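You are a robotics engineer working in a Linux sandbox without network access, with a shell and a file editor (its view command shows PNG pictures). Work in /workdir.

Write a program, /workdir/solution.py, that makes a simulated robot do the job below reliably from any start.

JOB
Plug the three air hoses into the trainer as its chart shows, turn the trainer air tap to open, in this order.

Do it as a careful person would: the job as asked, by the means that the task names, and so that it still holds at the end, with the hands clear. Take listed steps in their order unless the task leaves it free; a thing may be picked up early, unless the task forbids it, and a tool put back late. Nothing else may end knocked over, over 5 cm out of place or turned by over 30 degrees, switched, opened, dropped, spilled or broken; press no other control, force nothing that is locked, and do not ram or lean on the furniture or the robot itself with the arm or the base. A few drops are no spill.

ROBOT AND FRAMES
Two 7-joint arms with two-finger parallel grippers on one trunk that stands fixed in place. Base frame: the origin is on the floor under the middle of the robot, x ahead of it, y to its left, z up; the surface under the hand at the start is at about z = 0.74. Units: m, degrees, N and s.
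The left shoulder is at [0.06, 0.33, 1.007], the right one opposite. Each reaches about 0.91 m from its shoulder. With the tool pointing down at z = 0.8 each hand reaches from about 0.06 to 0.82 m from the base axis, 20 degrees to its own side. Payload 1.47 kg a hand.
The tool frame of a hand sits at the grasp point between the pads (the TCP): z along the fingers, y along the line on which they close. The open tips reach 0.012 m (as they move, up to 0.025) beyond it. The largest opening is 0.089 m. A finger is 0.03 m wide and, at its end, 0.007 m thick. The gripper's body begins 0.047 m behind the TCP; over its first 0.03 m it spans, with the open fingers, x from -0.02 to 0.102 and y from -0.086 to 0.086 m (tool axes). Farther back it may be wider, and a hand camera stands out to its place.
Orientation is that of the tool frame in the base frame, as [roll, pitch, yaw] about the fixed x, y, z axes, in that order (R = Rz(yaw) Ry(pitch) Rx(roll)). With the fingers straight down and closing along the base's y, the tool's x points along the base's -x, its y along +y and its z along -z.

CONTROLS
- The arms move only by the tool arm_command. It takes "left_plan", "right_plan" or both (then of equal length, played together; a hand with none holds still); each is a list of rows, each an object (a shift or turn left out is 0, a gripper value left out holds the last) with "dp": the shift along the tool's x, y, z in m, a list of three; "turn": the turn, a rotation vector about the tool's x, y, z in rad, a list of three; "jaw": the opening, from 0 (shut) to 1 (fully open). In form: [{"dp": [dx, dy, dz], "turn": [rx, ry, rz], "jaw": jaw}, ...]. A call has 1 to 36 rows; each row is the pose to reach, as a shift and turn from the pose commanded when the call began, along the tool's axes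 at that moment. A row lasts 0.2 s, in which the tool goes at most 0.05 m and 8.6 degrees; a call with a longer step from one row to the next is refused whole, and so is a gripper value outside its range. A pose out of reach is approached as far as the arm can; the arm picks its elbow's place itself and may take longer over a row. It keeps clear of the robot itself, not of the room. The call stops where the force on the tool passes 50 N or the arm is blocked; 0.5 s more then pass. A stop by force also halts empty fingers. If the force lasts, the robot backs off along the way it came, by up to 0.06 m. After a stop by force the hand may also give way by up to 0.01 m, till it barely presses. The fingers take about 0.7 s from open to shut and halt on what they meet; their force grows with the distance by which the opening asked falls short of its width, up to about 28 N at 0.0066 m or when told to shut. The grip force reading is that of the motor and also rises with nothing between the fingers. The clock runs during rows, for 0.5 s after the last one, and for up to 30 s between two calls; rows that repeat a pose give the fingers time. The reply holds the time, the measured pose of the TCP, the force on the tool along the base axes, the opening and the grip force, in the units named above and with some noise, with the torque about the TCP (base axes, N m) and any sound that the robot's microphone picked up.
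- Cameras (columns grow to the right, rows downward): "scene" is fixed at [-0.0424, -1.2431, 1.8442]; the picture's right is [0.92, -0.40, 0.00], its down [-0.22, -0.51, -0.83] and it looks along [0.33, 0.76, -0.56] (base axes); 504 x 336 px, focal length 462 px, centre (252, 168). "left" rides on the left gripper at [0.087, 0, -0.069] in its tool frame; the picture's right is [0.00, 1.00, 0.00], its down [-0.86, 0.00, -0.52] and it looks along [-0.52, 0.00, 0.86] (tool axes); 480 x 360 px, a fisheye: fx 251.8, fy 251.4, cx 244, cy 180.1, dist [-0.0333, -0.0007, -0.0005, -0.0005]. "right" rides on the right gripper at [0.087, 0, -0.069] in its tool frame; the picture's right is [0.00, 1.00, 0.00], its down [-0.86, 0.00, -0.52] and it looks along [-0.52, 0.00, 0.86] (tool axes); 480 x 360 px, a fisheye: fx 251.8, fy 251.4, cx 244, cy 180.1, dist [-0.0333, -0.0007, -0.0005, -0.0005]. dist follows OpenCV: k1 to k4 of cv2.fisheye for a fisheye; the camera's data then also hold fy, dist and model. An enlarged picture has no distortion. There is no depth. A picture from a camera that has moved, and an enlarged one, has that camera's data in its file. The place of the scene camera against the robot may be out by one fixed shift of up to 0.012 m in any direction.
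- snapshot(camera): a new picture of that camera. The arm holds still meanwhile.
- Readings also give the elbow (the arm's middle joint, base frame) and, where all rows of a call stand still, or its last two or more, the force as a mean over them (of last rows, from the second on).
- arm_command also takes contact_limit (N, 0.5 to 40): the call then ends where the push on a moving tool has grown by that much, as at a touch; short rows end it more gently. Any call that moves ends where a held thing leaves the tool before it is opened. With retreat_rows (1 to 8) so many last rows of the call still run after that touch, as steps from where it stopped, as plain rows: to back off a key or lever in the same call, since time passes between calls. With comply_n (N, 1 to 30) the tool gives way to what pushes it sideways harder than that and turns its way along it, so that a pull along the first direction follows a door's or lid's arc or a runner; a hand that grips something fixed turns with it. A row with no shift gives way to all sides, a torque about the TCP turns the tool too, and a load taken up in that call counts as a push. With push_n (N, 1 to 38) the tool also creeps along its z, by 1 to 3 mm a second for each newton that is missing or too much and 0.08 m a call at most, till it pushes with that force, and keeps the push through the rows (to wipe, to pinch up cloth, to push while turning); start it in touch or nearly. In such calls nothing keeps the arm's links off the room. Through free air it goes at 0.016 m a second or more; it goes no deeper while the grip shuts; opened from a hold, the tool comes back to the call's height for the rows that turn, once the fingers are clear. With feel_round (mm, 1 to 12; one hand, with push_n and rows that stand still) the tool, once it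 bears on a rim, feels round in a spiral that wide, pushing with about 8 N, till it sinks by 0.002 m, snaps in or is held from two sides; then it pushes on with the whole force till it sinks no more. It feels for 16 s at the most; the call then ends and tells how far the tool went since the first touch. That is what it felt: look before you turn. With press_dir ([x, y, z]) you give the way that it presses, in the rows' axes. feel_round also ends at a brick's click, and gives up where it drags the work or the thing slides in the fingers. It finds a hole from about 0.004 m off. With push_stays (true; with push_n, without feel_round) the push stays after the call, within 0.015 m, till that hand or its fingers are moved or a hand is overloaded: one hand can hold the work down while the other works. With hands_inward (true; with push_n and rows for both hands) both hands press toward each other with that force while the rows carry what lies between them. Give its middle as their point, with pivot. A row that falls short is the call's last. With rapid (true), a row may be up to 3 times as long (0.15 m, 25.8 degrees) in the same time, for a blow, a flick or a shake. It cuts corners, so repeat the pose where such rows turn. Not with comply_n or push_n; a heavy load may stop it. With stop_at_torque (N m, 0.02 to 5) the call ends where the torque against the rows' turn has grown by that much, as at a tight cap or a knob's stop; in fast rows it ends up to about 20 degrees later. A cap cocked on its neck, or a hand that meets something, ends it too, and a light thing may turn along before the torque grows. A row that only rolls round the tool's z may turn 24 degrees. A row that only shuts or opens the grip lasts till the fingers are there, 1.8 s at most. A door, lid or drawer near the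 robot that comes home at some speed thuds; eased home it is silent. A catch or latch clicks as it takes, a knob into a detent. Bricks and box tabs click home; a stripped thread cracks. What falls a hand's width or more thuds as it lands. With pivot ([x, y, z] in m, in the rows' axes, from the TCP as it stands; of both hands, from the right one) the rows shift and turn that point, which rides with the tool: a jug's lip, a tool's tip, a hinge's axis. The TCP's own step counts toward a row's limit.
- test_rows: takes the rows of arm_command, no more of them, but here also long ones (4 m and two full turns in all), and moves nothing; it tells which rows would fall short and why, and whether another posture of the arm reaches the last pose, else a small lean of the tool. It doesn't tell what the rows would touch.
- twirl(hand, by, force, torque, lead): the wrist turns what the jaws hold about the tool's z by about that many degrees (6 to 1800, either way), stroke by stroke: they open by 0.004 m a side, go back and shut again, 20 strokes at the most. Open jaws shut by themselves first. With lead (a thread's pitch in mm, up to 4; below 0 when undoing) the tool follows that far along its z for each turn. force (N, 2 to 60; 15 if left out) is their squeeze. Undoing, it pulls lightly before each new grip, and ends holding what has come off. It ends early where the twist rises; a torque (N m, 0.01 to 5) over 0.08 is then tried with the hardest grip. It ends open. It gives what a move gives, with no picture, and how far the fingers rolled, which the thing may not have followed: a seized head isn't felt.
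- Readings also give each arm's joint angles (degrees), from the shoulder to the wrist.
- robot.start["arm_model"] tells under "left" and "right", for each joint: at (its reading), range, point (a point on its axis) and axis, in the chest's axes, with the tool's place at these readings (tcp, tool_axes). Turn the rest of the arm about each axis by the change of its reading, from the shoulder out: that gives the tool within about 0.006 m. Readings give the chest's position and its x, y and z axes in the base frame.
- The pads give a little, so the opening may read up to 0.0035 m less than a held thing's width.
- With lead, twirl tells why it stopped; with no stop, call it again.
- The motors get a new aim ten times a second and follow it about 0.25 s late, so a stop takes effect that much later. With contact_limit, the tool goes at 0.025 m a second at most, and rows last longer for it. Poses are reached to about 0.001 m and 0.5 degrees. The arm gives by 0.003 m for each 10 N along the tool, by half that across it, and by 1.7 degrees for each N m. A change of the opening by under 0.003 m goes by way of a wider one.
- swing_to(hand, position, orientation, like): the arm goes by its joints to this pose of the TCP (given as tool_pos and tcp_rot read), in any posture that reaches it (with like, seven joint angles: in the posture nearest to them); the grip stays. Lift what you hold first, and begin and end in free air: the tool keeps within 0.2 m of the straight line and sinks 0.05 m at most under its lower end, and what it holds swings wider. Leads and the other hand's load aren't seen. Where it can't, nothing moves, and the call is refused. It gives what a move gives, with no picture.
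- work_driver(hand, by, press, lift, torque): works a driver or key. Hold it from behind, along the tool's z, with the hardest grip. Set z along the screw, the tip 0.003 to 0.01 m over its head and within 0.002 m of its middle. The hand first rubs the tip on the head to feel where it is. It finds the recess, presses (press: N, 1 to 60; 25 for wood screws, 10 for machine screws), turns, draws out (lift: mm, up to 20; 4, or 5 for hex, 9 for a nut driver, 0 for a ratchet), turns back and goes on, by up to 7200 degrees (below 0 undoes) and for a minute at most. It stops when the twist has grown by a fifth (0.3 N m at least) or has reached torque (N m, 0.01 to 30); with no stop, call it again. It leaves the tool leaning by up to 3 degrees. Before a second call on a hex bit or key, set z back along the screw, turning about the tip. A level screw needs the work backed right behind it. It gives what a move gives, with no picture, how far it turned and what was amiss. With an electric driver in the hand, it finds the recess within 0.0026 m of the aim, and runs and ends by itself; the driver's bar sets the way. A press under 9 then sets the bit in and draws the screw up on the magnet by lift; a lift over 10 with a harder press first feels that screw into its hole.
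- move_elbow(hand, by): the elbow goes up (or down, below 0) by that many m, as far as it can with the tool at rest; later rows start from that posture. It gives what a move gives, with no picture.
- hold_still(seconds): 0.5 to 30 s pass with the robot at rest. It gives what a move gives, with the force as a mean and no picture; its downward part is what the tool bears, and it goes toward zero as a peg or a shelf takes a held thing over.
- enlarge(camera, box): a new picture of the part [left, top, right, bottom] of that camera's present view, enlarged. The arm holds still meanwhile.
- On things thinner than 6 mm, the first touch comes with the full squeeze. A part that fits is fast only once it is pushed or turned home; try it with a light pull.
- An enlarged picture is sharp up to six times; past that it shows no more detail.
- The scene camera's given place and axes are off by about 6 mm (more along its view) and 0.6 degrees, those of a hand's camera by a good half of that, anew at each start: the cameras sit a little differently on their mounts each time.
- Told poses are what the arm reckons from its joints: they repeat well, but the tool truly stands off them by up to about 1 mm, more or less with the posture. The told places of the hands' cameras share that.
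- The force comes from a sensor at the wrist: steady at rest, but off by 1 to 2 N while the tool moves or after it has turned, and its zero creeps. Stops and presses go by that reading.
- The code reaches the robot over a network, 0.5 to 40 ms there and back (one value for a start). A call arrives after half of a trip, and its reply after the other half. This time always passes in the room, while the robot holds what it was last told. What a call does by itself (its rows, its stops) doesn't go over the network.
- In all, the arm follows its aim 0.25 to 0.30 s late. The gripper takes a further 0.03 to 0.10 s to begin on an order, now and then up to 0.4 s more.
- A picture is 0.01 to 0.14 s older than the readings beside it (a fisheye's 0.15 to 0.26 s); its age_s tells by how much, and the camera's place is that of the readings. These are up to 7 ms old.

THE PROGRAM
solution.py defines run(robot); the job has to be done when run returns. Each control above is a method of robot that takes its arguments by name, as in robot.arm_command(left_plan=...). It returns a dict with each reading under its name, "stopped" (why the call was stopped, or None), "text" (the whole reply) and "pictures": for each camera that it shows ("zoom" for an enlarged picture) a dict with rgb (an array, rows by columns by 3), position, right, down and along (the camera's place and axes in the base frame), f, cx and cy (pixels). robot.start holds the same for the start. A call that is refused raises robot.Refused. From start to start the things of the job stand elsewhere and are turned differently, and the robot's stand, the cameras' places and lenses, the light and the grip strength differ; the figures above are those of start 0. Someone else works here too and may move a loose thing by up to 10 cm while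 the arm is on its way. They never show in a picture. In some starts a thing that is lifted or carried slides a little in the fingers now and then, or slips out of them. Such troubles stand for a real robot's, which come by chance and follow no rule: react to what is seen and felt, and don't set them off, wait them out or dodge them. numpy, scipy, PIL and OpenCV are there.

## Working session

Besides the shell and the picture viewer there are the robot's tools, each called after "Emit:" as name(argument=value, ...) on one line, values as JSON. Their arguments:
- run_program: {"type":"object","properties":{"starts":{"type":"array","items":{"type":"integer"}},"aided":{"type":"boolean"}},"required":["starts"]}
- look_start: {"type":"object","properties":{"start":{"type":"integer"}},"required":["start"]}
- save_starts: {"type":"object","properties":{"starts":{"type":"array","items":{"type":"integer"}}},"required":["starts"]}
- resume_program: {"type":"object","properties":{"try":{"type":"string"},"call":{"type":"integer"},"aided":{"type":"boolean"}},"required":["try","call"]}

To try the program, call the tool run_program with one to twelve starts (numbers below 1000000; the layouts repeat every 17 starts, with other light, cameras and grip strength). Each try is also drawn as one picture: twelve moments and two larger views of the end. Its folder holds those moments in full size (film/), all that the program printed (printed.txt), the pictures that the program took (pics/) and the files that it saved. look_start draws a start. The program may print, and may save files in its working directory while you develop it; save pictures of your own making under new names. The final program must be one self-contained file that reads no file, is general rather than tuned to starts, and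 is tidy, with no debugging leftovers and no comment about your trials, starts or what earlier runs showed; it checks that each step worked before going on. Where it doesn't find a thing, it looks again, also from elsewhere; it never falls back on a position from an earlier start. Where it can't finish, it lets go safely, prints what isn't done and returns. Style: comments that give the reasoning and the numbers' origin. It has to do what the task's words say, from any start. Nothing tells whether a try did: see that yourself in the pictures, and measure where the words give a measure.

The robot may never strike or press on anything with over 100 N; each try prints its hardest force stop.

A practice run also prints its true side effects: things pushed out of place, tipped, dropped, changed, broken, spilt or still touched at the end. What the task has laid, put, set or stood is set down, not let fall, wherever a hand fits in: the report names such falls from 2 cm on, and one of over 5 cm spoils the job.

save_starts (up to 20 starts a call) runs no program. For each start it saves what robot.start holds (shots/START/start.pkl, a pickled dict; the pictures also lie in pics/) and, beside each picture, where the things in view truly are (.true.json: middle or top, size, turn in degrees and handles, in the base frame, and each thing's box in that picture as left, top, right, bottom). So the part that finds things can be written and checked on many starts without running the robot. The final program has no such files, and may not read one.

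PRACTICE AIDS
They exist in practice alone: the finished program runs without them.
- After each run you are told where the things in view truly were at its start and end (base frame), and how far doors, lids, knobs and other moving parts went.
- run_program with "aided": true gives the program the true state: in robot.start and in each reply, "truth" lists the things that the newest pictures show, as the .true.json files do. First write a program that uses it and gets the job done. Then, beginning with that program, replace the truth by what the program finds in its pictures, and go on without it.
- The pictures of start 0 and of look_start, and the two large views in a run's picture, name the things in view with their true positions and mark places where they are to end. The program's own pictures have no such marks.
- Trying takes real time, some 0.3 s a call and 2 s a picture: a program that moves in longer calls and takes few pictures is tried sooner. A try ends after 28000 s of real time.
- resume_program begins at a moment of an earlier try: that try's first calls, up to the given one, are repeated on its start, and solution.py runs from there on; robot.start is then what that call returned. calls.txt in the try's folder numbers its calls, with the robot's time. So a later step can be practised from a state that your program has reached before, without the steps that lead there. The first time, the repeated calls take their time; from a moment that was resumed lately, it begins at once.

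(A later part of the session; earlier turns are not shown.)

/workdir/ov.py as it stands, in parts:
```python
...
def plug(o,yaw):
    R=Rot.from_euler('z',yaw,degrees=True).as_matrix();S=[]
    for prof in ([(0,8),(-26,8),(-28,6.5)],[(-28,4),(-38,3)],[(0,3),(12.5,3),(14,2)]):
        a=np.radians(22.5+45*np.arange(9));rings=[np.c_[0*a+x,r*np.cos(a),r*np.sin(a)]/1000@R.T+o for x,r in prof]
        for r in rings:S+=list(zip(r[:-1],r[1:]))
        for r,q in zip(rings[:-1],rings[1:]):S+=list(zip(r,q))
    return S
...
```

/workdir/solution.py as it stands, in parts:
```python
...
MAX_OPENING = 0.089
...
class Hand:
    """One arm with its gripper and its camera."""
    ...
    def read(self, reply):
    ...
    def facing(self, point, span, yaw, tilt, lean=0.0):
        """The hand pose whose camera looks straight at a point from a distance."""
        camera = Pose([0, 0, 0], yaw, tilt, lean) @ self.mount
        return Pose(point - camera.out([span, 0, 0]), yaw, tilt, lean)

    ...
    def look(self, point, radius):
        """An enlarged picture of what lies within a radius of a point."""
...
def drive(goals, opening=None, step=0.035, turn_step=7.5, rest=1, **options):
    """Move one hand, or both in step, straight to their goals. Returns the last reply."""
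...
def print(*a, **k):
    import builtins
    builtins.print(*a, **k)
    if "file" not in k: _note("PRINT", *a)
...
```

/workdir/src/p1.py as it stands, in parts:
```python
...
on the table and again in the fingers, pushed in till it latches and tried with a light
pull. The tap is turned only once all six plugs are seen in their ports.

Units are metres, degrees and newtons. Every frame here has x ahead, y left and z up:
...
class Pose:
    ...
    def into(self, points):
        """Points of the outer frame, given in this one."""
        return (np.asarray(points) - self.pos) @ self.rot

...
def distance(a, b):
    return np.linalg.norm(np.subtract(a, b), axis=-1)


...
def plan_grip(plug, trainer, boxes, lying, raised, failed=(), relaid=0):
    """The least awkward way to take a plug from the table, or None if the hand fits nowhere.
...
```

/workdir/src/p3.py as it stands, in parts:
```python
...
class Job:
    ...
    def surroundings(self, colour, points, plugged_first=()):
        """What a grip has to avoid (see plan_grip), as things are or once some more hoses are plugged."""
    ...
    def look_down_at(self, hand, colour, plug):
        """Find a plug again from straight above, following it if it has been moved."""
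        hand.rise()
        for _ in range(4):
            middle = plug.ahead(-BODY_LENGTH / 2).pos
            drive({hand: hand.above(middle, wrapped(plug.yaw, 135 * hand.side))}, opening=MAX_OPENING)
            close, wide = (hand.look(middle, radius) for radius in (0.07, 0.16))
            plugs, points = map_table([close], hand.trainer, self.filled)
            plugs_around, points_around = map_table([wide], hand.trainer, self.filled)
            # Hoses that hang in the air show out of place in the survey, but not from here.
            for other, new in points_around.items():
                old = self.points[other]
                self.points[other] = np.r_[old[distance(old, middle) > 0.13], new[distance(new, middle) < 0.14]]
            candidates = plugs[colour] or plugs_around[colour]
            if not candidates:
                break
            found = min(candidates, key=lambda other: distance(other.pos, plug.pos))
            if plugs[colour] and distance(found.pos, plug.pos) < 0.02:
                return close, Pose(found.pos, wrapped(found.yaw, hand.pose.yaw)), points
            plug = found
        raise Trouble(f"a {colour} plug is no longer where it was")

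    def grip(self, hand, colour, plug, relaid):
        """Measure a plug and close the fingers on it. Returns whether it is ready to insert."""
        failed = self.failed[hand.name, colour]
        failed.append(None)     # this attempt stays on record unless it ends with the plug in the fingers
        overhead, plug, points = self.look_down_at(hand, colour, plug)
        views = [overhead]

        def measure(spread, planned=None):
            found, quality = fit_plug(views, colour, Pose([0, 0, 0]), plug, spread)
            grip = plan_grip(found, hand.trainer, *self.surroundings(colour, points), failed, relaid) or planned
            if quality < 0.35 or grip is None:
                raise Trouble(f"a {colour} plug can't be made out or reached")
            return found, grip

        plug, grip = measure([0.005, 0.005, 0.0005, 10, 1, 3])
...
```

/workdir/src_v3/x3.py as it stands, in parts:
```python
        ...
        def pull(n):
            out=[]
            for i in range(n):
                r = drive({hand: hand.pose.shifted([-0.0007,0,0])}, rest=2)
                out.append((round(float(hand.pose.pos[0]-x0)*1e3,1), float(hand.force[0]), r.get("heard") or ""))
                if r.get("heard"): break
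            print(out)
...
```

```bash
cd /workdir && sed -n 291,530p src/p3.py; sed -n 325,345p src/p1.py
```

```text
            held, quality = fit_plug([view], colour, hand.pose, hand.held,
                                     [0.002, 0.001, 0.002, 1, 8, 3], held=True)
            if quality > 0.4:
                hand.held = Pose(held.pos, held.yaw, held.tilt)
                return view
        return None

    def lift(self, hand, height):
        """Raise a plug's axis to a height, along the fingers, which may lean."""
        now = hand.pose.pos[2] + hand.held.pos[2] - hand.trainer.pos[2]
        return hand.pose @ Pose([0, 0, max(0.0, height - now)])

    def set_down(self, hand):
        """Lay the held plug on a free spot of the table. Returns where it lies."""
        goal = self.free_spot(hand) @ Pose([-hand.held.pos[0], 0, -min(hand.held.pos[2], 0.005)])
        self.haul({hand: self.lift(hand, 0.025)})
        start = hand.pose
        if not self.haul({hand: goal.at_height(start.pos[2])}):
            # Half of the way back, a hose that has come taut is slack again.
            self.haul({hand: Pose.of((start.values + hand.pose.values) / 2)})
            goal = hand.pose.at_height(goal.pos[2])
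        drive({hand: goal}, step=0.004, contact_limit=4)
        plug, hand.held = hand.pose @ hand.held, None
        hand.set_opening(hand.opening + 0.011)
        return plug

    def take(self, hand, colour, plug):
        """Get a plug into the fingers, ready to insert. An awkward one is first laid elsewhere."""
        for relaid in range(4):
            if self.grip(hand, colour, plug, relaid):
                return
            plug = self.set_down(hand)
        raise Trouble(f"a {colour} plug can't be taken squarely")

    def tug(self, colour, end, lift=0.0):
        """Draw an end that can't be seen or gripped to the open table by its hose."""
        others = np.concatenate(self.surroundings(colour, self.points)[1:])

        def nearest_hold(hose):
            x = self.trainer.into(hose)[:, 0]
            free = hose[(x > TABLE_FRONT + 0.005) & (x < -0.07) & (distance(hose, end) > 0.055)
                        & (room(hose, others, 0.03) > 0.025)]
            for point in free[np.argsort(distance(free, end))]:
                stretch = hose[distance(hose, point) < 0.025]
                if len(stretch) > 60:       # 15 mm of hose tell its direction
                    line = line_through(stretch)
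                    return Pose([*line.pos[:2], self.trainer.pos[2] + 0.001], line.yaw)
            raise Trouble(f"an end of the {colour} hose is out of reach")

        hold = nearest_hold(self.points[colour])
        hand = self.nearer_hand(hold.pos)
        # Of the two ways to stand along the hose, take the one nearer to facing outward.
        drive({hand: hand.above(hold.pos, wrapped(2 * hold.yaw, 100 * hand.side) / 2)}, opening=MAX_OPENING)
        hold = nearest_hold(map_table([hand.look(hold.pos, 0.05)], hand.trainer, self.filled)[1][colour])
        hold = Pose(hold.pos, wrapped(2 * hold.yaw, 2 * hand.pose.yaw) / 2)
        hand.go(hold.at_height(TABLE_Z + CLEAR_HEIGHT), opening=0.02)
        drive({hand: hold}, step=0.004, contact_limit=4)
        hand.set_opening(0)
        if hand.opening < HOSE_RADIUS / 2:
            raise Trouble(f"the {hand.name} hand has missed the {colour} hose")
        x, y, _ = self.trainer.into(hold.pos + 0.12 * (hold.pos - end) / distance(hold.pos, end))
        # Turned along the table, the end can't slide off its edge as it is laid down.
        goal = self.trainer @ Pose([np.clip(x, -0.15, -0.1), y, 0.03], 90 * hand.side)
        for stage in (hold.at_height(goal.pos[2]), goal, goal.shifted([0, 0, lift])):
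            if not self.haul({hand: stage}):
                break
        drive({hand: hand.pose.at_height(hold.pos[2] + 0.002)}, step=0.004, contact_limit=4)
        hand.set_opening(0.024)

    # ---- Plugging --------------------------------------------------------------------
    def connect(self, colour):
        """Plug a hose in: the left hand serves its left port, the right hand the other."""
        hands, ports = self.hands, self.empty_ports(colour)
        plugs = sorted(self.plugs[colour], key=lambda plug: -plug.pos[1])
        # A single plug, or one of two that leave no room for two grippers, is for the nearer hand.
        if distance(plugs[0].pos, plugs[-1].pos) < 0.25:
            hands = [self.nearer_hand(plugs[0].pos, self.trainer.out(PORTS[ports[0]]))]
        ports, plugs = dict(zip(hands, ports)), dict(zip(hands, plugs))
        for hand, plug in plugs.items():
            if len(self.failed[hand.name, colour]) >= 3:
                self.failed[hand.name, colour].clear()
                self.tug(colour, plug.pos)
                return
        grips = {hand: plan_grip(plug, self.trainer, *self.surroundings(colour, self.points))
                 for hand, plug in plugs.items()}
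        self.in_hand = colour
        # The more awkward plug comes first, while the other end is still free to follow it.
        for hand in sorted(ports, key=lambda hand: -grips[hand].cost if grips[hand] else -np.inf):
            self.take(hand, colour, plugs[hand])
        self.carry({hand: self.lift(hand, CARRY_HEIGHT) for hand in ports})
        self.carry({hand: self.carrying(hand, *hand.trainer.into(hand.pose.pos)[:2] - [0, 0.01 * hand.side],
                                        hand.pose.yaw) for hand in ports})
        for hand, port in ports.items():
            goals = {hand: self.carrying(hand, 0, PORTS[port, 1], 0)}
            if hand is self.left and self.right in ports:
                # 0.3 m apart the hands are clear of each other and the hose hangs slack.
                goals[self.right] = self.carrying(self.right, -0.1, PORTS[port, 1] - 0.3, -30)
            self.carry(goals)
            self.insert(hand, colour, port)
            hand.park()

    def carrying(self, hand, x, y, yaw):
        return hand.trainer @ Pose([min(x, -CARRY_DISTANCE), y, CARRY_HEIGHT - hand.held.pos[2]], yaw)

    def carry(self, goals):
        snagged = not self.haul(goals)
        for hand in self.hands:
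            if hand.held and hand.opening < 0.01:
                raise Trouble(f"the plug has slipped out of the {hand.name} hand")
        if snagged:
            raise Trouble(f"the {self.in_hand} hose has snagged")
        for hand, goal in goals.items():
            hand.check_arrival(goal)

    def haul(self, goals):
        """Move a hose, slowly enough to stop when it comes taut. Returns whether nothing stopped it."""
        self.latched.clear()    # it may pull at any plug, so all have to be looked at again
        return not drive(goals, step=0.004, contact_limit=SNAG_FORCE)["stopped"]

    def insert(self, hand, colour, port):
        """Line the held plug up with its port by sight and push it home."""
        socket = hand.trainer @ Pose(PORTS[port])
        for force in (18, 22, 26):      # the latch takes 12 to 15 N
            self.carry({hand: socket.ahead(-0.04) @ hand.held.inverse()})
            view = self.measure_held(hand, colour)
            # In the air the plug settles by up to a millimetre, which does no harm.
            if view is None or not fit_to_insert(hand.held, least_depth=-0.0007):
                raise Trouble(f"the {colour} plug has slid in the fingers")
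            pixel = find_ring(view, socket, 0.003)
            if pixel is not None:
                socket = Pose(view.on_plane(pixel, socket.pos, socket.rot[:, 0]), socket.yaw)
            self.carry({hand: socket.ahead(-STEM_LENGTH - 0.003) @ hand.held.inverse()})
            if self.push_in(hand, force):
                self.filled.append(port)
                return
        raise Trouble(f"the {colour} plug doesn't latch in port {PORT_NAMES[port]}")

    def push_in(self, hand, force):
        """Push the plug in and try it with a light pull. If it holds, let go and return True."""
        way = TOOL_AXES @ hand.held.rot[:, 0]
        drive({hand: hand.pose}, rest=11, press_dir=way.tolist(), push_n=force, feel_round=4)
        # The seal alone holds a plug with 3.5 N, the latch with 10 N.
        reply = drive({hand: hand.pose.shifted(-0.012 * self.trainer.rot[:, 0])}, step=0.001, contact_limit=5)
        if not reply["stopped"] or hand.opening < 0.01:
            return False
        hand.held = None
        hand.set_opening(0.028)
        return True

    def secure(self, colour, port):
        """Look closely at a plug in its port, and push it home if it stands out.

        One that has slid in the fingers may be wedged short of the latch and still bear the pull.
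        """
        hand = self.nearer_hand(self.trainer.out(PORTS[port]))
        self.park(but=hand)
        socket = hand.trainer @ Pose(PORTS[port])
        fingers = Pose([-GRIP_BEHIND, 0, -0.005])
        guess = socket.ahead(-0.003)
        for force in (22, 26):
            hand.rise()
            hand.go((guess @ fingers).at_height(TABLE_Z + CLEAR_HEIGHT), opening=0.05)
            plug, quality = fit_plug([hand.look(guess.ahead(-BODY_LENGTH / 2).pos, 0.04)], colour,
                                     Pose([0, 0, 0]), guess, [0.006, 0.001, 0.0005, 3, 3, 3])
            if quality < 0.35:
                plug = guess
            elif socket.into(plug.pos)[0] > -0.0018:        # a plug that is home shows a gap of 1 mm
                break
            hand.set_opening(0.024)
            hand.go(Pose(plug.pos, socket.yaw) @ fingers, contact_limit=5)
            hand.set_opening(0)
            if hand.opening < 0.01:
                raise Trouble(f"the {hand.name} hand has missed the plug in port {PORT_NAMES[port]}")
            self.in_hand, hand.held = colour, Pose(hand.pose.into(plug.pos))
            if not self.push_in(hand, force):
                self.filled.remove(port)
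                self.insert(hand, colour, port)
        self.latched.add(port)

    # ---- The tap ---------------------------------------------------------------------
    def open_tap(self):
        """Shut, the bar lies along the face; a quarter turn clockwise opens the tap."""
        hand, trainer = self.left, self.left.trainer
        top = trainer.out(TAP_TOP)
        for yaw in (90, 75, 105, 90):
            drive({hand: hand.above(top, trainer.yaw + yaw).at_height(top[2] + 0.07)}, opening=MAX_OPENING)
            bar = find_tap(hand.look(top, 0.04), trainer)
            if bar is None:
                continue
            to_turn = (bar.yaw - trainer.yaw + 45) % 180 - 45
            if to_turn < 4:
                self.tap_open = True
                return
            # The fingertips stay 3 mm above the bar's foot.
            hold = Pose([*bar.pos[:2], top[2] - TAP_SIZE[2] + 0.003], trainer.yaw + to_turn)
            hand.go(hold.at_height(top[2] + 0.015), opening=0.028)
            drive({hand: hold}, step=0.004, contact_limit=5)
            hand.set_opening(0)
            drive({hand: Pose(hand.pose.pos, trainer.yaw - 0.5)}, turn_step=5, stop_at_torque=0.8)
            hand.set_opening(0.028)
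            hand.go(hand.pose.at_height(top[2] + 0.04))
        raise Trouble("the air tap isn't seen to be open")

    def let_go(self):
        """Lay down whatever is held and take the hands out of the way."""
        for hand in self.hands:
            hand.settle()
            if hand.opening < 0.003:
                hand.held = None
            if hand.held is None and hand.opening < 0.022:
                hand.set_opening(hand.opening + 0.008)
        for hand in self.hands:
            if hand.held:
                self.set_down(hand)
        self.park()


def run(robot):
    job = Job(robot)
    for _ in range(24):     # four rounds do it if nothing goes wrong
        try:
            job.prepare()
            job.advance()
        # A fit raises ValueError if a picture holds nothing to fit to.
        except (Trouble, robot.Refused, ValueError) as trouble:
            print(f"Looking again: {trouble}.")
        finally:
            with contextlib.suppress(Trouble, robot.Refused):
                job.let_go()
        if job.tap_open:
            return
    for step in job.left_undone():
        print(f"Not done: {step}.")
    cell = 0.001
    # The board stands 0.17 m behind the face; its lean and exact place don't matter.
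    places = grid(np.arange(0.12, 0.36, 2 * cell), np.arange(0.3, -0.3, -cell), 0.17)[..., ::-1]
    pixels = view.project(trainer.out(places))
    masks = {colour: sample(view.purity(colour), pixels) > 0.35 for colour in COLOURS}
    votes = collections.Counter()
    for row in range(len(places)):
        lines = sorted((run.start, run.stop - run.start, colour) for colour in COLOURS
                       for run, in ndimage.find_objects(ndimage.label(masks[colour][row])[0])
                       if (run.stop - run.start) * cell > 0.002)
        order = tuple(colour for _, width, colour in lines if width * cell < 0.02)
        if len(order) == len(lines) and all(order.count(colour) == 2 for colour in COLOURS):
            votes[order] += 1
    for order, count in votes.items():
        if count >= max(5, 0.8 * votes.total()):
            return {colour: [i for i in range(6) if order[i] == colour] for colour in COLOURS}
    return None


def find_tap(view, trainer):
    """The middle of the tap's red bar and its direction, from straight above, or None."""
```

```bash
cd /workdir && sed -n 305,326p src/p1.py; cat src/p[0-9].py | awk 'length>110 {print NR": "length": "$0}'; python3 -m pyflakes --version 2>/dev/null; python3 --version; cat sm.py
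```

```text
def find_ring(view, port, reach):
    """The pixel of the middle of a port's ring, or None."""
    middle, scale = view.project(port.pos), view.scale(port.pos)
    border = 1.3 * RING_RADII[1] * scale
    if scale < 0 or np.any(middle < border) or np.any(middle > np.array(view.rgb.shape[1::-1]) - border):
        return None
    (inner, inward), (outer, outward) = (
        silhouette(view, port, lathe([(0, radius)], 24)) for radius in RING_RADII)
    shift = match_outline(blueness(view), view.project(port.out(np.r_[inner, outer])),
                          np.r_[-inward, outward], reach * scale, 0.0012 * scale)
    return None if shift is None else middle + shift


def read_chart(view, trainer):
    """For each colour the two ports that the chart joins with it, or None.

    The chart draws the ports side by side in the trainer's order, and a coloured line
    drops from each. A level cut just under them meets all six lines, two of a colour.
    """
    cell = 0.001
    # The board stands 0.17 m behind the face; its lean and exact place don't matter.
559: 111:     lying, raised = (near[np.abs(near[:, :2]).max(axis=1) < 0.08] for near in map(level.into, (lying, raised)))
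843: 111:         for hand, back, height in ((self.right, 0.06, 0.38), (self.left, 0.06, 0.38), (self.right, 0.0, 0.42)):
887: 111:             aloft = (self.trainer.into(hose)[:, 0] > -0.16) & any(port in ports for port in self.wiring[other])
959: 112:                 self.points[other] = np.r_[old[distance(old, middle) > 0.13], new[distance(new, middle) < 0.14]]
978: 112:             grip = plan_grip(found, hand.trainer, *self.surroundings(colour, points), failed, relaid) or planned
Python 3.13.15
import sys,glob,re
import numpy as np
soft=[];gaps=[]
for f in sorted(sum((glob.glob(f'runs/{b}_start*/notes.txt') for b in sys.argv[1:]),[])):
    out=[];k=0
    for l in open(f):
        w=l.split()
        if w[2]=='NEXT': out.append('>'+w[3][0].upper())
        if w[2]=='grip': g=re.search(r"\(([\d.]+), \((\S+), (\S+)\), \S+, 'tip', ([\d.]+)",l)
        if w[2]=='soft':
            soft.append(float(w[4])); out.append(f"{float(g[1]):.0f}"+(f"({float(g[2])*1e3:.0f},{g[3]})" if float(g[1])>3 else ''))
        if w[2]=='SPOT': out.append('spot')
        if w[2]=='PRINT': out.append('!'+w[0])
        if w[2]=='GAP': gaps.append((float(w[4].strip('[,')),float(w[-1])))
        if 'push_n' in l and ("push_n': 18" not in l or ' snap ' not in l): out.append('push'+w[4][:2]+('s' if ' snap ' in l else '-'))
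    n=int(f.split('/')[1].split('start')[1]);print(n,f'L{n%17}',' '.join(out))
print('soft',np.sort(soft)[-6:],'gaps',np.sort([g for g,q in gaps])[[0,1,2,3,4,5,-1]],'q',np.sort([q for g,q in gaps])[:5])
```

```bash
cd /workdir && cp -r src src_bak_030 && python3 - <<'EOF'
import re
def sub(path, old, new):
    s=open(path).read()
    assert s.count(old)==1,(path,old,s.count(old))
    open(path,'w').write(s.replace(old,new))
sub('src/p1.py',"""pull. The tap is turned only once all six plugs are seen in their ports.
""","""pull. The tap is turned only once a close look has shown each of the six plugs to be home.
After every hose, and after any mishap, the table is surveyed anew to decide what is due.
""")
sub('src/p1.py',"""    lying, raised = (near[np.abs(near[:, :2]).max(axis=1) < 0.08] for near in map(level.into, (lying, raised)))
""","""    lying, raised = (p[np.abs(p[:, :2]).max(axis=1) < 0.08] for p in map(level.into, (lying, raised)))
""")
sub('src/p3.py',"""        for hand, back, height in ((self.right, 0.06, 0.38), (self.left, 0.06, 0.38), (self.right, 0.0, 0.42)):
""","""        \"\"\"Look at the chart over the top of the trainer, from up to three places.\"\"\"
        for hand, back, height in ((self.right, 0.06, 0.38), (self.left, 0.06, 0.38), (self.right, 0, 0.42)):
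""")
sub('src/p3.py',"""            aloft = (self.trainer.into(hose)[:, 0] > -0.16) & any(port in ports for port in self.wiring[other])
""","""            plugged = any(port in ports for port in self.wiring[other])
            aloft = plugged & (self.trainer.into(hose)[:, 0] > -0.16)
""")
sub('src/p3.py',"""                old = self.points[other]
                self.points[other] = np.r_[old[distance(old, middle) > 0.13], new[distance(new, middle) < 0.14]]
""","""                far = distance(self.points[other], middle) > 0.13
                self.points[other] = np.r_[self.points[other][far], new[distance(new, middle) < 0.14]]
""")
sub('src/p3.py',"""            grip = plan_grip(found, hand.trainer, *self.surroundings(colour, points), failed, relaid) or planned
""","""            grip = plan_grip(found, hand.trainer, *obstacles, failed, relaid) or planned
""")
sub('src/p3.py',"""        views = [overhead]
""","""        views, obstacles = [overhead], self.surroundings(colour, points)
""")
sub('src/p3.py',"""            elif socket.into(plug.pos)[0] > -0.0018:        # a plug that is home shows a gap of 1 mm
                break
""","""            elif socket.into(plug.pos)[0] > -0.0022:    # the gap is 1 mm if latched, else 3.5 mm or more
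                break
""")
sub('src/p3.py',"""        One that has slid in the fingers may be wedged short of the latch and still bear the pull.
""","""        One that has slid in the fingers may be wedged short of the latch and still bear the pull.
        One whose gap is hidden counts as home once it has borne two more pushes and pulls.
""")
EOF
./mk.sh final && cat solution.py | awk 'length>110 {print NR": "length}'; grep -n "print\|open(\|save\|truth" solution.py
```

```text
1249 solution.py
599:    """A step didn't work. The job may still be saved by looking again."""
1242:            print(f"Looking again: {trouble}.")
1249:        print(f"Not done: {step}.")
```

Emit:
run_program(starts=[306,307,308,309,310,311,312,313,314,315,316,317])

```text
start 306: the program ran to its end; ended at 526 s after 336 calls; force stops 0; side effects: none; picture: runs/031_start306/film.png
truly, at the start (base frame, m): blue air hose middle [0.383, 0.18, 0.743]; blue hose plug middle [0.362, 0.418, 0.747], turned 5.0 degrees; blue hose plug middle [0.401, -0.058, 0.747], turned 5.0 degrees; red air hose middle [0.483, 0.107, 0.743]; red hose plug middle [0.485, 0.346, 0.747], turned -1.0 degrees; red hose plug middle [0.477, -0.132, 0.747], turned -1.0 degrees; yellow air hose middle [0.391, -0.066, 0.743]; yellow hose plug middle [0.35, 0.169, 0.747], turned 10.0 degrees; yellow hose plug middle [0.43, -0.302, 0.747], turned 10.0 degrees; trainer air tap middle [0.576, 0.275, 0.828], turned to -0.0 degrees (shut 0.0, open 90.0)
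truly, at the end (base frame, m): blue air hose middle [0.414, 0.119, 0.759]; blue hose plug middle [0.524, 0.238, 0.782], turned -90.0 degrees; blue hose plug middle [0.524, 0.07, 0.782], turned 90.0 degrees; red air hose middle [0.408, 0.014, 0.757]; red hose plug middle [0.524, 0.125, 0.782], turned -90.0 degrees; red hose plug middle [0.524, -0.085, 0.782], turned 90.0 degrees; yellow air hose middle [0.404, -0.082, 0.76]; yellow hose plug middle [0.524, 0.015, 0.782], turned -90.0 degrees; yellow hose plug middle [0.524, -0.185, 0.783], turned 90.0 degrees; trainer air tap middle [0.576, 0.275, 0.828], turned to 90.0 degrees (shut 0.0, open 90.0); blue valve middle [0.383, -0.608, 0.771], turned -90.0 degrees; red valve middle [0.487, -0.608, 0.771], turned -90.0 degrees; blue valve middle [0.383, -0.658, 0.771], turned -90.0 degrees; valve board middle [0.435, -0.658, 0.744], turned -90.0 degrees; blanking block middle [0.487, -0.658, 0.761], turned -90.0 degrees
truly, parts that move: trainer air tap turns from 0 (shut) to 90 (open) degrees: -0 at the start, -0 to 90 on the way, 90 at the end; gauge needle turns from 0 (shut) to 243 (open) degrees: -0 at the start, -0 to -0 on the way, -0 at the end

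start 307: the program ran to its end; ended at 698 s after 443 calls; force stops 0; side effects: none; picture: runs/031_start307/film.png
truly, at the start (base frame, m): blue air hose middle [0.366, 0.055, 0.743]; blue hose plug middle [0.389, 0.293, 0.747], turned -6.0 degrees; blue hose plug middle [0.341, -0.182, 0.747], turned -6.0 degrees; red air hose middle [0.448, 0.024, 0.743]; red hose plug middle [0.438, 0.263, 0.747], turned 2.0 degrees; red hose plug middle [0.456, -0.215, 0.747], turned 2.0 degrees; yellow air hose middle [0.33, -0.152, 0.743]; yellow hose plug middle [0.342, 0.087, 0.747], turned -3.0 degrees; yellow hose plug middle [0.315, -0.39, 0.747], turned -3.0 degrees; trainer air tap middle [0.526, 0.175, 0.828], turned to -0.0 degrees (shut 0.0, open 90.0)
truly, at the end (base frame, m): blue air hose middle [0.384, 0.005, 0.763]; blue hose plug middle [0.474, 0.138, 0.782], turned -90.0 degrees; blue hose plug middle [0.474, -0.03, 0.782], turned 90.0 degrees; red air hose middle [0.358, -0.09, 0.757]; red hose plug middle [0.474, 0.025, 0.782], turned -90.0 degrees; red hose plug middle [0.474, -0.185, 0.782], turned 90.0 degrees; yellow air hose middle [0.354, -0.183, 0.76]; yellow hose plug middle [0.474, -0.085, 0.782], turned -90.0 degrees; yellow hose plug middle [0.474, -0.285, 0.782], turned 91.0 degrees; trainer air tap middle [0.526, 0.175, 0.828], turned to 90.0 degrees (shut 0.0, open 90.0); order parts tray middle [0.218, 0.71, 0.904], turned -90.0 degrees; blue valve middle [0.333, -0.708, 0.771], turned -90.0 degrees; red valve middle [0.437, -0.708, 0.771], turned -90.0 degrees
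truly, parts that move: trainer air tap turns from 0 (shut) to 90 (open) degrees: -0 at the start, -0 to 90 on the way, 90 at the end; gauge needle turns from 0 (shut) to 243 (open) degrees: -0 at the start, -0 to -0 on the way, -0 at the end
Looking again: the plug has slipped out of the left hand.

start 308: the program ran to its end; ended at 513 s after 336 calls; force stops 0; side effects: none; picture: runs/031_start308/film.png
truly, at the start (base frame, m): blue air hose middle [0.287, 0.065, 0.743]; blue hose plug middle [0.272, 0.303, 0.747], turned 3.0 degrees; blue hose plug middle [0.299, -0.174, 0.747], turned 3.0 degrees; red air hose middle [0.379, 0.048, 0.743]; red hose plug middle [0.358, 0.286, 0.747], turned 5.0 degrees; red hose plug middle [0.398, -0.19, 0.747], turned 5.0 degrees; yellow air hose middle [0.279, -0.098, 0.743]; yellow hose plug middle [0.259, 0.14, 0.747], turned 5.0 degrees; yellow hose plug middle [0.297, -0.337, 0.747], turned 5.0 degrees; trainer air tap middle [0.476, 0.225, 0.828], turned to -0.0 degrees (shut 0.0, open 90.0)
truly, at the end (base frame, m): blue air hose middle [0.303, 0.091, 0.758]; blue hose plug middle [0.424, 0.188, 0.782], turned -90.0 degrees; blue hose plug middle [0.424, 0.02, 0.782], turned 90.0 degrees; red air hose middle [0.306, -0.032, 0.758]; red hose plug middle [0.424, 0.075, 0.782], turned -90.0 degrees; red hose plug middle [0.424, -0.135, 0.782], turned 90.0 degrees; yellow air hose middle [0.304, -0.133, 0.761]; yellow hose plug middle [0.424, -0.035, 0.782], turned -90.0 degrees; yellow hose plug middle [0.424, -0.235, 0.783], turned 91.0 degrees; trainer air tap middle [0.476, 0.225, 0.828], turned to 89.8 degrees (shut 0.0, open 90.0); red valve middle [0.387, -0.658, 0.771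], turned -90.0 degrees; blue valve middle [0.283, -0.658, 0.771], turned -90.0 degrees; blanking block middle [0.387, -0.708, 0.761], turned -90.0 degrees; blue valve middle [0.283, -0.708, 0.771], turned -90.0 degrees; valve board middle [0.335, -0.708, 0.744], turned -90.0 degrees
truly, parts that move: trainer air tap turns from 0 (shut) to 90 (open) degrees: -0 at the start, -0 to 89.8 on the way, 89.8 at the end; gauge needle turns from 0 (shut) to 243 (open) degrees: -0 at the start, -0 to -0 on the way, -0 at the end

start 309: the program ran to its end; ended at 515 s after 334 calls; force stops 0; side effects: none; picture: runs/031_start309/film.png
truly, at the start (base frame, m): blue air hose middle [0.326, 0.184, 0.744]; blue hose plug middle [0.278, 0.417, 0.747], turned 6.0 degrees; blue hose plug middle [0.355, -0.049, 0.747], turned -5.0 degrees; red air hose middle [0.382, 0.027, 0.743]; red hose plug middle [0.384, 0.265, 0.747], turned -1.0 degrees; red hose plug middle [0.378, -0.212, 0.747], turned -1.0 degrees; yellow air hose middle [0.326, -0.006, 0.743]; yellow hose plug middle [0.343, 0.23, 0.747], turned 2.0 degrees; yellow hose plug middle [0.3, -0.243, 0.747], turned -5.0 degrees; trainer air tap middle [0.476, 0.275, 0.828], turned to -0.0 degrees (shut 0.0, open 90.0)
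truly, at the end (base frame, m): blue air hose middle [0.301, 0.155, 0.76]; blue hose plug middle [0.424, 0.238, 0.782], turned -90.0 degrees; blue hose plug middle [0.424, 0.07, 0.783], turned 91.0 degrees; red air hose middle [0.375, -0.008, 0.761]; red hose plug middle [0.424, 0.125, 0.782], turned -90.0 degrees; red hose plug middle [0.424, -0.085, 0.783], turned 91.0 degrees; yellow air hose middle [0.333, -0.092, 0.757]; yellow hose plug middle [0.424, 0.015, 0.782], turned -90.0 degrees; yellow hose plug middle [0.424, -0.185, 0.782], turned 91.0 degrees; trainer air tap middle [0.476, 0.275, 0.828], turned to 89.8 degrees (shut 0.0, open 90.0); red valve middle [0.387, -0.608, 0.771], turned -90.0 degrees; blue valve middle [0.283, -0.608, 0.771], turned -90.0 degrees; blanking block middle [0.387, -0.658, 0.761], turned -90.0 degrees; blue valve middle [0.283, -0.658, 0.771], turned -90.0 degrees; valve board middle [0.335, -0.658, 0.744], turned -90.0 degrees; red valve middle [0.387, -0.708, 0.771], turned -90.0 degrees
truly, parts that move: trainer air tap turns from 0 (shut) to 90 (open) degrees: -0 at the start, -0 to 89.8 on the way, 89.8 at the end; gauge needle turns from 0 (shut) to 243 (open) degrees: -0 at the start, -0 to -0 on the way, -0 at the end

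start 310: the program ran to its end; ended at 597 s after 374 calls; force stops 0; side effects: none; picture: runs/031_start310/film.png
truly, at the start (base frame, m): blue air hose middle [0.413, 0.121, 0.743]; blue hose plug middle [0.43, 0.359, 0.747], turned -4.0 degrees; blue hose plug middle [0.394, -0.118, 0.747], turned -4.0 degrees; red air hose middle [0.39, -0.08, 0.743]; red hose plug middle [0.396, 0.159, 0.747], turned -2.0 degrees; red hose plug middle [0.381, -0.319, 0.747], turned -2.0 degrees; yellow air hose middle [0.309, -0.167, 0.743]; yellow hose plug middle [0.292, 0.071, 0.747], turned 4.0 degrees; yellow hose plug middle [0.324, -0.406, 0.747], turned 4.0 degrees; trainer air tap middle [0.476, 0.175, 0.828], turned to -0.0 degrees (shut 0.0, open 90.0)
truly, at the end (base frame, m): blue air hose middle [0.322, 0.029, 0.764]; blue hose plug middle [0.424, 0.138, 0.782], turned -90.0 degrees; blue hose plug middle [0.424, -0.03, 0.782], turned 92.0 degrees; red air hose middle [0.309, -0.093, 0.759]; red hose plug middle [0.424, 0.025, 0.782], turned -90.0 degrees; red hose plug middle [0.424, -0.185, 0.782], turned 90.0 degrees; yellow air hose middle [0.304, -0.183, 0.76]; yellow hose plug middle [0.424, -0.085, 0.782], turned -90.0 degrees; yellow hose plug middle [0.424, -0.284, 0.782], turned 89.0 degrees; trainer air tap middle [0.476, 0.175, 0.828], turned to 89.9 degrees (shut 0.0, open 90.0); order parts tray middle [0.168, 0.71, 0.904], turned -90.0 degrees; red valve middle [0.387, -0.708, 0.771], turned -90.0 degrees; blue valve middle [0.283, -0.708, 0.771], turned -90.0 degrees
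truly, parts that move: trainer air tap turns from 0 (shut) to 90 (open) degrees: -0 at the start, -0 to 89.9 on the way, 89.9 at the end; gauge needle turns from 0 (shut) to 243 (open) degrees: -0 at the start, -0 to -0 on the way, -0 at the end

start 311: the program ran to its end; ended at 571 s after 359 calls; force stops 0; side effects: none; picture: runs/031_start311/film.png
truly, at the start (base frame, m): blue air hose middle [0.477, 0.208, 0.743]; blue hose plug middle [0.445, 0.445, 0.747], turned 7.0 degrees; blue hose plug middle [0.507, -0.029, 0.747], turned 7.0 degrees; red air hose middle [0.587, -0.024, 0.743]; red hose plug middle [0.58, 0.215, 0.747], turned 1.0 degrees; red hose plug middle [0.591, -0.263, 0.747], turned 1.0 degrees; yellow air hose middle [0.475, -0.049, 0.743]; yellow hose plug middle [0.487, 0.19, 0.748], turned -4.0 degrees; yellow hose plug middle [0.462, -0.287, 0.747], turned -3.0 degrees; trainer air tap middle [0.676, 0.275, 0.828], turned to -0.0 degrees (shut 0.0, open 90.0)
truly, at the end (base frame, m): blue air hose middle [0.503, 0.145, 0.759]; blue hose plug middle [0.624, 0.238, 0.782], turned -90.0 degrees; blue hose plug middle [0.624, 0.07, 0.782], turned 91.0 degrees; red air hose middle [0.578, 0.005, 0.756]; red hose plug middle [0.624, 0.125, 0.782], turned -90.0 degrees; red hose plug middle [0.624, -0.085, 0.783], turned 91.0 degrees; yellow air hose middle [0.526, -0.043, 0.762]; yellow hose plug middle [0.624, 0.015, 0.782], turned -90.0 degrees; yellow hose plug middle [0.624, -0.185, 0.782], turned 90.0 degrees; trainer air tap middle [0.676, 0.275, 0.828], turned to 89.8 degrees (shut 0.0, open 90.0); blue valve middle [0.483, -0.608, 0.771], turned -90.0 degrees; blue valve middle [0.483,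 -0.658, 0.771], turned -90.0 degrees; red valve middle [0.587, -0.608, 0.771], turned -90.0 degrees; valve board middle [0.535, -0.658, 0.744], turned -90.0 degrees
truly, parts that move: trainer air tap turns from 0 (shut) to 90 (open) degrees: -0 at the start, -0 to 89.8 on the way, 89.8 at the end; gauge needle turns from 0 (shut) to 243 (open) degrees: -0 at the start, -0 to -0 on the way, -0 at the end

start 312: the program ran to its end; ended at 520 s after 336 calls; force stops 0; side effects: none; picture: runs/031_start312/film.png
truly, at the start (base frame, m): blue air hose middle [0.407, 0.091, 0.743]; blue hose plug middle [0.415, 0.33, 0.747], turned -1.0 degrees; blue hose plug middle [0.394, -0.148, 0.747], turned -3.0 degrees; red air hose middle [0.437, -0.12, 0.743]; red hose plug middle [0.448, 0.119, 0.747], turned -3.0 degrees; red hose plug middle [0.424, -0.358, 0.747], turned -3.0 degrees; yellow air hose middle [0.358, 0.014, 0.743]; yellow hose plug middle [0.397, 0.249, 0.747], turned -6.0 degrees; yellow hose plug middle [0.309, -0.22, 0.747], turned -12.0 degrees; trainer air tap middle [0.526, 0.175, 0.828], turned to -0.0 degrees (shut 0.0, open 90.0)
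truly, at the end (base frame, m): blue air hose middle [0.354, 0.04, 0.759]; blue hose plug middle [0.474, 0.138, 0.782], turned -90.0 degrees; blue hose plug middle [0.474, -0.03, 0.782], turned 91.0 degrees; red air hose middle [0.424, -0.089, 0.756]; red hose plug middle [0.474, 0.025, 0.782], turned -91.0 degrees; red hose plug middle [0.474, -0.185, 0.782], turned 91.0 degrees; yellow air hose middle [0.389, -0.136, 0.764]; yellow hose plug middle [0.474, -0.085, 0.782], turned -90.0 degrees; yellow hose plug middle [0.474, -0.285, 0.782], turned 90.0 degrees; trainer air tap middle [0.526, 0.175, 0.828], turned to 89.9 degrees (shut 0.0, open 90.0); order parts tray middle [0.218, 0.71, 0.904], turned -90.0 degrees; blue valve middle [0.333, -0.708, 0.771], turned -90.0 degrees; red valve middle [0.437, -0.708, 0.771], turned -90.0 degrees
truly, parts that move: trainer air tap turns from 0 (shut) to 90 (open) degrees: -0 at the start, -0 to 89.9 on the way, 89.9 at the end; gauge needle turns from 0 (shut) to 243 (open) degrees: -0 at the start, -0 to -0 on the way, -0 at the end

start 313: the program ran to its end; ended at 521 s after 335 calls; force stops 0; side effects: none; picture: runs/031_start313/film.png
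truly, at the start (base frame, m): blue air hose middle [0.328, 0.03, 0.743]; blue hose plug middle [0.319, 0.269, 0.747], turned -1.0 degrees; blue hose plug middle [0.316, -0.207, 0.747], turned -9.0 degrees; red air hose middle [0.375, 0.108, 0.743]; red hose plug middle [0.345, 0.345, 0.747], turned 7.0 degrees; red hose plug middle [0.402, -0.13, 0.747], turned 7.0 degrees; yellow air hose middle [0.313, -0.043, 0.744]; yellow hose plug middle [0.273, 0.19, 0.747], turned 7.0 degrees; yellow hose plug middle [0.356, -0.275, 0.747], turned 2.0 degrees; trainer air tap middle [0.476, 0.275, 0.828], turned to -0.0 degrees (shut 0.0, open 90.0)
truly, at the end (base frame, m): blue air hose middle [0.302, 0.158, 0.759]; blue hose plug middle [0.424, 0.238, 0.782], turned -89.0 degrees; blue hose plug middle [0.424, 0.07, 0.783], turned 91.0 degrees; red air hose middle [0.31, 0.008, 0.756]; red hose plug middle [0.424, 0.125, 0.782], turned -90.0 degrees; red hose plug middle [0.424, -0.085, 0.782], turned 90.0 degrees; yellow air hose middle [0.305, -0.076, 0.76]; yellow hose plug middle [0.424, 0.015, 0.782], turned -90.0 degrees; yellow hose plug middle [0.424, -0.185, 0.782], turned 90.0 degrees; trainer air tap middle [0.476, 0.275, 0.828], turned to 89.9 degrees (shut 0.0, open 90.0); red valve middle [0.387, -0.608, 0.771], turned -90.0 degrees; blue valve middle [0.283, -0.608, 0.771], turned -90.0 degrees; blanking block middle [0.387, -0.658, 0.761], turned -90.0 degrees; blue valve middle [0.283, -0.658, 0.771], turned -90.0 degrees; valve board middle [0.335, -0.658, 0.744], turned -90.0 degrees; red valve middle [0.387, -0.708, 0.771], turned -90.0 degrees
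truly, parts that move: trainer air tap turns from 0 (shut) to 90 (open) degrees: -0 at the start, -0 to 89.9 on the way, 89.9 at the end; gauge needle turns from 0 (shut) to 243 (open) degrees: -0 at the start, -0 to -0 on the way, -0 at the end

start 314: the program ran to its end; ended at 582 s after 381 calls; force stops 0; side effects: none; picture: runs/031_start314/film.png
truly, at the start (base frame, m): blue air hose middle [0.335, 0.063, 0.743]; blue hose plug middle [0.343, 0.302, 0.747], turned -2.0 degrees; blue hose plug middle [0.325, -0.176, 0.747], turned -2.0 degrees; red air hose middle [0.396, -0.11, 0.743]; red hose plug middle [0.385, 0.129, 0.747], turned 2.0 degrees; red hose plug middle [0.405, -0.349, 0.747], turned 2.0 degrees; yellow air hose middle [0.292, -0.12, 0.743]; yellow hose plug middle [0.251, 0.116, 0.747], turned 9.0 degrees; yellow hose plug middle [0.329, -0.356, 0.747], turned 9.0 degrees; trainer air tap middle [0.476, 0.125, 0.828], turned to -0.0 degrees (shut 0.0, open 90.0)
truly, at the end (base frame, m): blue air hose middle [0.315, -0.035, 0.762]; blue hose plug middle [0.424, 0.088, 0.782], turned -89.0 degrees; blue hose plug middle [0.424, -0.08, 0.782], turned 91.0 degrees; red air hose middle [0.308, -0.116, 0.759]; red hose plug middle [0.424, -0.025, 0.782], turned -90.0 degrees; red hose plug middle [0.424, -0.235, 0.782], turned 90.0 degrees; yellow air hose middle [0.304, -0.234, 0.761]; yellow hose plug middle [0.424, -0.135, 0.782], turned -89.0 degrees; yellow hose plug middle [0.424, -0.335, 0.783], turned 91.0 degrees; trainer air tap middle [0.476, 0.125, 0.828], turned to 89.9 degrees (shut 0.0, open 90.0); order parts tray middle [0.168, 0.66, 0.904], turned -90.0 degrees; gauge needle middle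 [0.431, 0.14, 0.783], turned to 242.7 degrees (shut 0.0, open 243.0)
truly, parts that move: trainer air tap turns from 0 (shut) to 90 (open) degrees: -0 at the start, -0 to 89.9 on the way, 89.9 at the end; gauge needle turns from 0 (shut) to 243 (open) degrees: -0 at the start, -0 to 242.7 on the way, 242.7 at the end

start 315: the program ran to its end; ended at 522 s after 335 calls; force stops 0; side effects: none; picture: runs/031_start315/film.png
truly, at the start (base frame, m): blue air hose middle [0.501, 0.155, 0.744]; blue hose plug middle [0.53, 0.391, 0.747], turned -8.0 degrees; blue hose plug middle [0.472, -0.08, 0.747], turned -9.0 degrees; red air hose middle [0.507, 0.063, 0.744]; red hose plug middle [0.538, 0.299, 0.747], turned -10.0 degrees; red hose plug middle [0.477, -0.172, 0.747], turned -13.0 degrees; yellow air hose middle [0.444, -0.055, 0.743]; yellow hose plug middle [0.448, 0.184, 0.747], turned -1.0 degrees; yellow hose plug middle [0.437, -0.294, 0.747], turned -1.0 degrees; trainer air tap middle [0.626, 0.275, 0.828], turned to -0.0 degrees (shut 0.0, open 90.0)
truly, at the end (base frame, m): blue air hose middle [0.526, 0.12, 0.758]; blue hose plug middle [0.574, 0.238, 0.782], turned -90.0 degrees; blue hose plug middle [0.574, 0.07, 0.782], turned 91.0 degrees; red air hose middle [0.52, -0.006, 0.76]; red hose plug middle [0.574, 0.125, 0.782], turned -90.0 degrees; red hose plug middle [0.574, -0.085, 0.783], turned 91.0 degrees; yellow air hose middle [0.454, -0.084, 0.76]; yellow hose plug middle [0.574, 0.015, 0.782], turned -89.0 degrees; yellow hose plug middle [0.574, -0.185, 0.782], turned 91.0 degrees; trainer air tap middle [0.626, 0.275, 0.828], turned to 90.0 degrees (shut 0.0, open 90.0); blue valve middle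 [0.433, -0.608, 0.771], turned -90.0 degrees; blue valve middle [0.433, -0.658, 0.771], turned -90.0 degrees; red valve middle [0.537, -0.608, 0.771], turned -90.0 degrees; valve board middle [0.485, -0.658, 0.744], turned -90.0 degrees; blanking block middle [0.537, -0.658, 0.761], turned -90.0 degrees
truly, parts that move: trainer air tap turns from 0 (shut) to 90 (open) degrees: -0 at the start, -0 to 90 on the way, 90 at the end; gauge needle turns from 0 (shut) to 243 (open) degrees: -0 at the start, -0 to -0 on the way, -0 at the end

start 316: the program ran to its end; ended at 576 s after 364 calls; force stops 0; side effects: none; picture: runs/031_start316/film.png
truly, at the start (base frame, m): blue air hose middle [0.363, 0.11, 0.745]; blue hose plug middle [0.361, 0.348, 0.747], turned 1.0 degrees; blue hose plug middle [0.392, -0.126, 0.748], turned 15.0 degrees; red air hose middle [0.383, 0.036, 0.743]; red hose plug middle [0.385, 0.273, 0.747], turned 1.0 degrees; red hose plug middle [0.368, -0.203, 0.747], turned -1.0 degrees; yellow air hose middle [0.33, -0.09, 0.743]; yellow hose plug middle [0.306, 0.148, 0.747], turned 5.0 degrees; yellow hose plug middle [0.351, -0.328, 0.747], turned 5.0 degrees; trainer air tap middle [0.526, 0.225, 0.828], turned to -0.0 degrees (shut 0.0, open 90.0)
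truly, at the end (base frame, m): blue air hose middle [0.353, 0.087, 0.762]; blue hose plug middle [0.474, 0.188, 0.782], turned -89.0 degrees; blue hose plug middle [0.474, 0.02, 0.782], turned 90.0 degrees; red air hose middle [0.355, -0.028, 0.76]; red hose plug middle [0.474, 0.075, 0.782], turned -90.0 degrees; red hose plug middle [0.474, -0.135, 0.782], turned 90.0 degrees; yellow air hose middle [0.354, -0.134, 0.761]; yellow hose plug middle [0.474, -0.035, 0.782], turned -89.0 degrees; yellow hose plug middle [0.474, -0.235, 0.783], turned 91.0 degrees; trainer air tap middle [0.526, 0.225, 0.828], turned to 90.0 degrees (shut 0.0, open 90.0); blue valve middle [0.333, -0.658, 0.771], turned -90.0 degrees; red valve middle [0.437, -0.658, 0.771], turned -90.0 degrees; order parts tray middle [0.218, 0.76, 0.904], turned -90.0 degrees; blue valve middle [0.333, -0.708, 0.771], turned -90.0 degrees; blanking block middle [0.437, -0.708, 0.761], turned -90.0 degrees; valve board middle [0.385, -0.708, 0.744], turned -90.0 degrees
truly, parts that move: trainer air tap turns from 0 (shut) to 90 (open) degrees: -0 at the start, -0 to 90 on the way, 90 at the end; gauge needle turns from 0 (shut) to 243 (open) degrees: -0 at the start, -0 to -0 on the way, -0 at the end

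start 317: the program ran to its end; ended at 683 s after 429 calls; force stops 0; side effects: none; picture: runs/031_start317/film.png
truly, at the start (base frame, m): blue air hose middle [0.57, 0.129, 0.743]; blue hose plug middle [0.551, 0.365, 0.747], turned 7.0 degrees; blue hose plug middle [0.6, -0.107, 0.747], turned 6.0 degrees; red air hose middle [0.551, 0.014, 0.745]; red hose plug middle [0.555, 0.245, 0.747], turned 15.0 degrees; red hose plug middle [0.595, -0.207, 0.747], turned 32.0 degrees; yellow air hose middle [0.51, -0.019, 0.743]; yellow hose plug middle [0.487, 0.219, 0.747], turned 5.0 degrees; yellow hose plug middle [0.532, -0.257, 0.747], turned 5.0 degrees; trainer air tap middle [0.676, 0.275, 0.828], turned to -0.0 degrees (shut 0.0, open 90.0)
truly, at the end (base frame, m): blue air hose middle [0.519, 0.12, 0.76]; blue hose plug middle [0.624, 0.238, 0.782], turned -90.0 degrees; blue hose plug middle [0.624, 0.07, 0.782], turned 91.0 degrees; red air hose middle [0.548, 0.011, 0.769]; red hose plug middle [0.624, 0.124, 0.782], turned -88.0 degrees; red hose plug middle [0.624, -0.085, 0.782], turned 88.0 degrees; yellow air hose middle [0.504, -0.086, 0.763]; yellow hose plug middle [0.624, 0.015, 0.783], turned -89.0 degrees; yellow hose plug middle [0.624, -0.185, 0.783], turned 91.0 degrees; trainer air tap middle [0.676, 0.275, 0.828], turned to 90.0 degrees (shut 0.0, open 90.0); blue valve middle [0.483, -0.608, 0.771], turned -90.0 degrees; blue valve middle [0.483, -0.658, 0.771], turned -90.0 degrees; red valve middle [0.587, -0.608, 0.771], turned -90.0 degrees; valve board middle [0.535, -0.658, 0.744], turned -90.0 degrees
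truly, parts that move: trainer air tap turns from 0 (shut) to 90 (open) degrees: -0 at the start, -0 to 90 on the way, 90 at the end; gauge needle turns from 0 (shut) to 243 (open) degrees: -0 at the start, -0 to -0 on the way, -0 at the end
Looking again: the plug has slipped out of the left hand.
```

```bash
cd /workdir && ls runs/031_start313 runs/031_start313/film | head -50; ls runs/031_start313/pics | tail -12; grep -rl "gauge needle" runs --include=*.txt | head
```

```text
runs/031_start313:
calls.txt
film
film.png
pics
printed.txt
solution.py

runs/031_start313/film:
00_0s.png
01_23s.png
02_50s.png
03_76s.png
04_101s.png
05_130s.png
06_176s.png
07_225s.png
08_279s.png
09_350s.png
10_436s.png
11_521s.png
351_zoom.json
351_zoom.png
354_zoom.json
354_zoom.png
359_zoom.json
359_zoom.png
362_zoom.json
362_zoom.png
366_zoom.json
366_zoom.png
376_zoom.json
376_zoom.png
runs/010_start0/notes.txt
runs/010_start0/printed.txt
```

View /workdir/runs/031_start313/film.png

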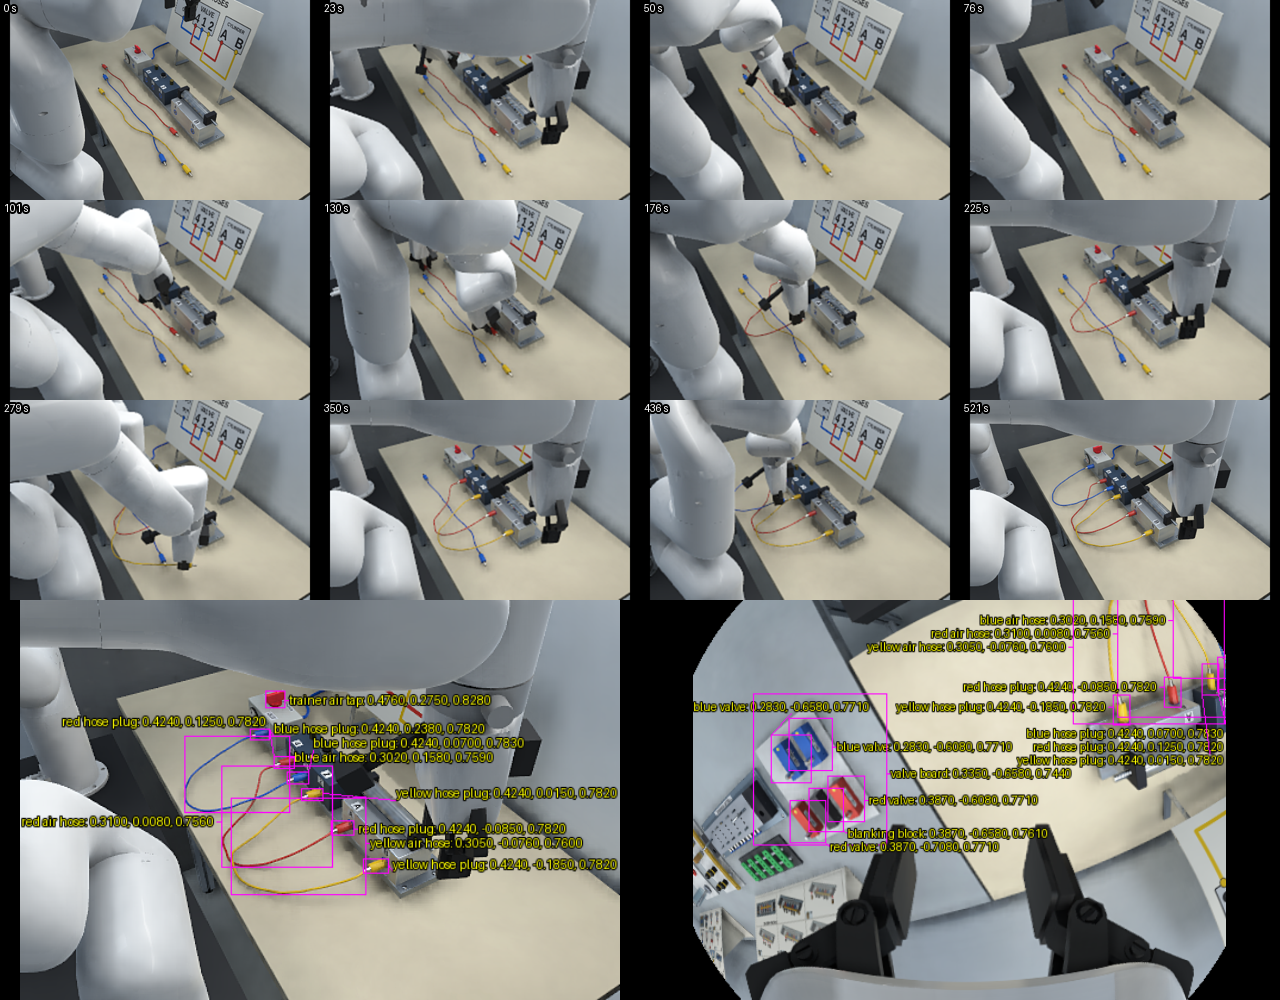

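```bash
cd /workdir && cp solution.py final_031.py && md5sum solution.py && tail -3 runs/031_start313/calls.txt && cat > /tmp/probe.py <<'EOF'


def run(robot):
    reply = robot.snapshot(camera="left")
    robot.start["pictures"] = reply["pictures"]
    hand = Hand(robot, "left")
    gauge = np.array([0.431, 0.29, 0.783])
    drive({hand: hand.facing(gauge, 0.22, 5, 25)}, opening=MAX_OPENING)
    view = hand.look(gauge, 0.05)
    cv2.imwrite("gauge.png", view.lens["rgb"][..., ::-1])
    print([t for t in robot.snapshot(camera="left").get("truth", []) if "gauge" in str(t)])
EOF
cat final_031.py /tmp/probe.py > solution.py
```

```text
998b627fb61a702139f726822b9b8fcb  solution.py
333 517.0 s hold_still
334 518.2 s hold_still
335 520.7 s arm_command
```

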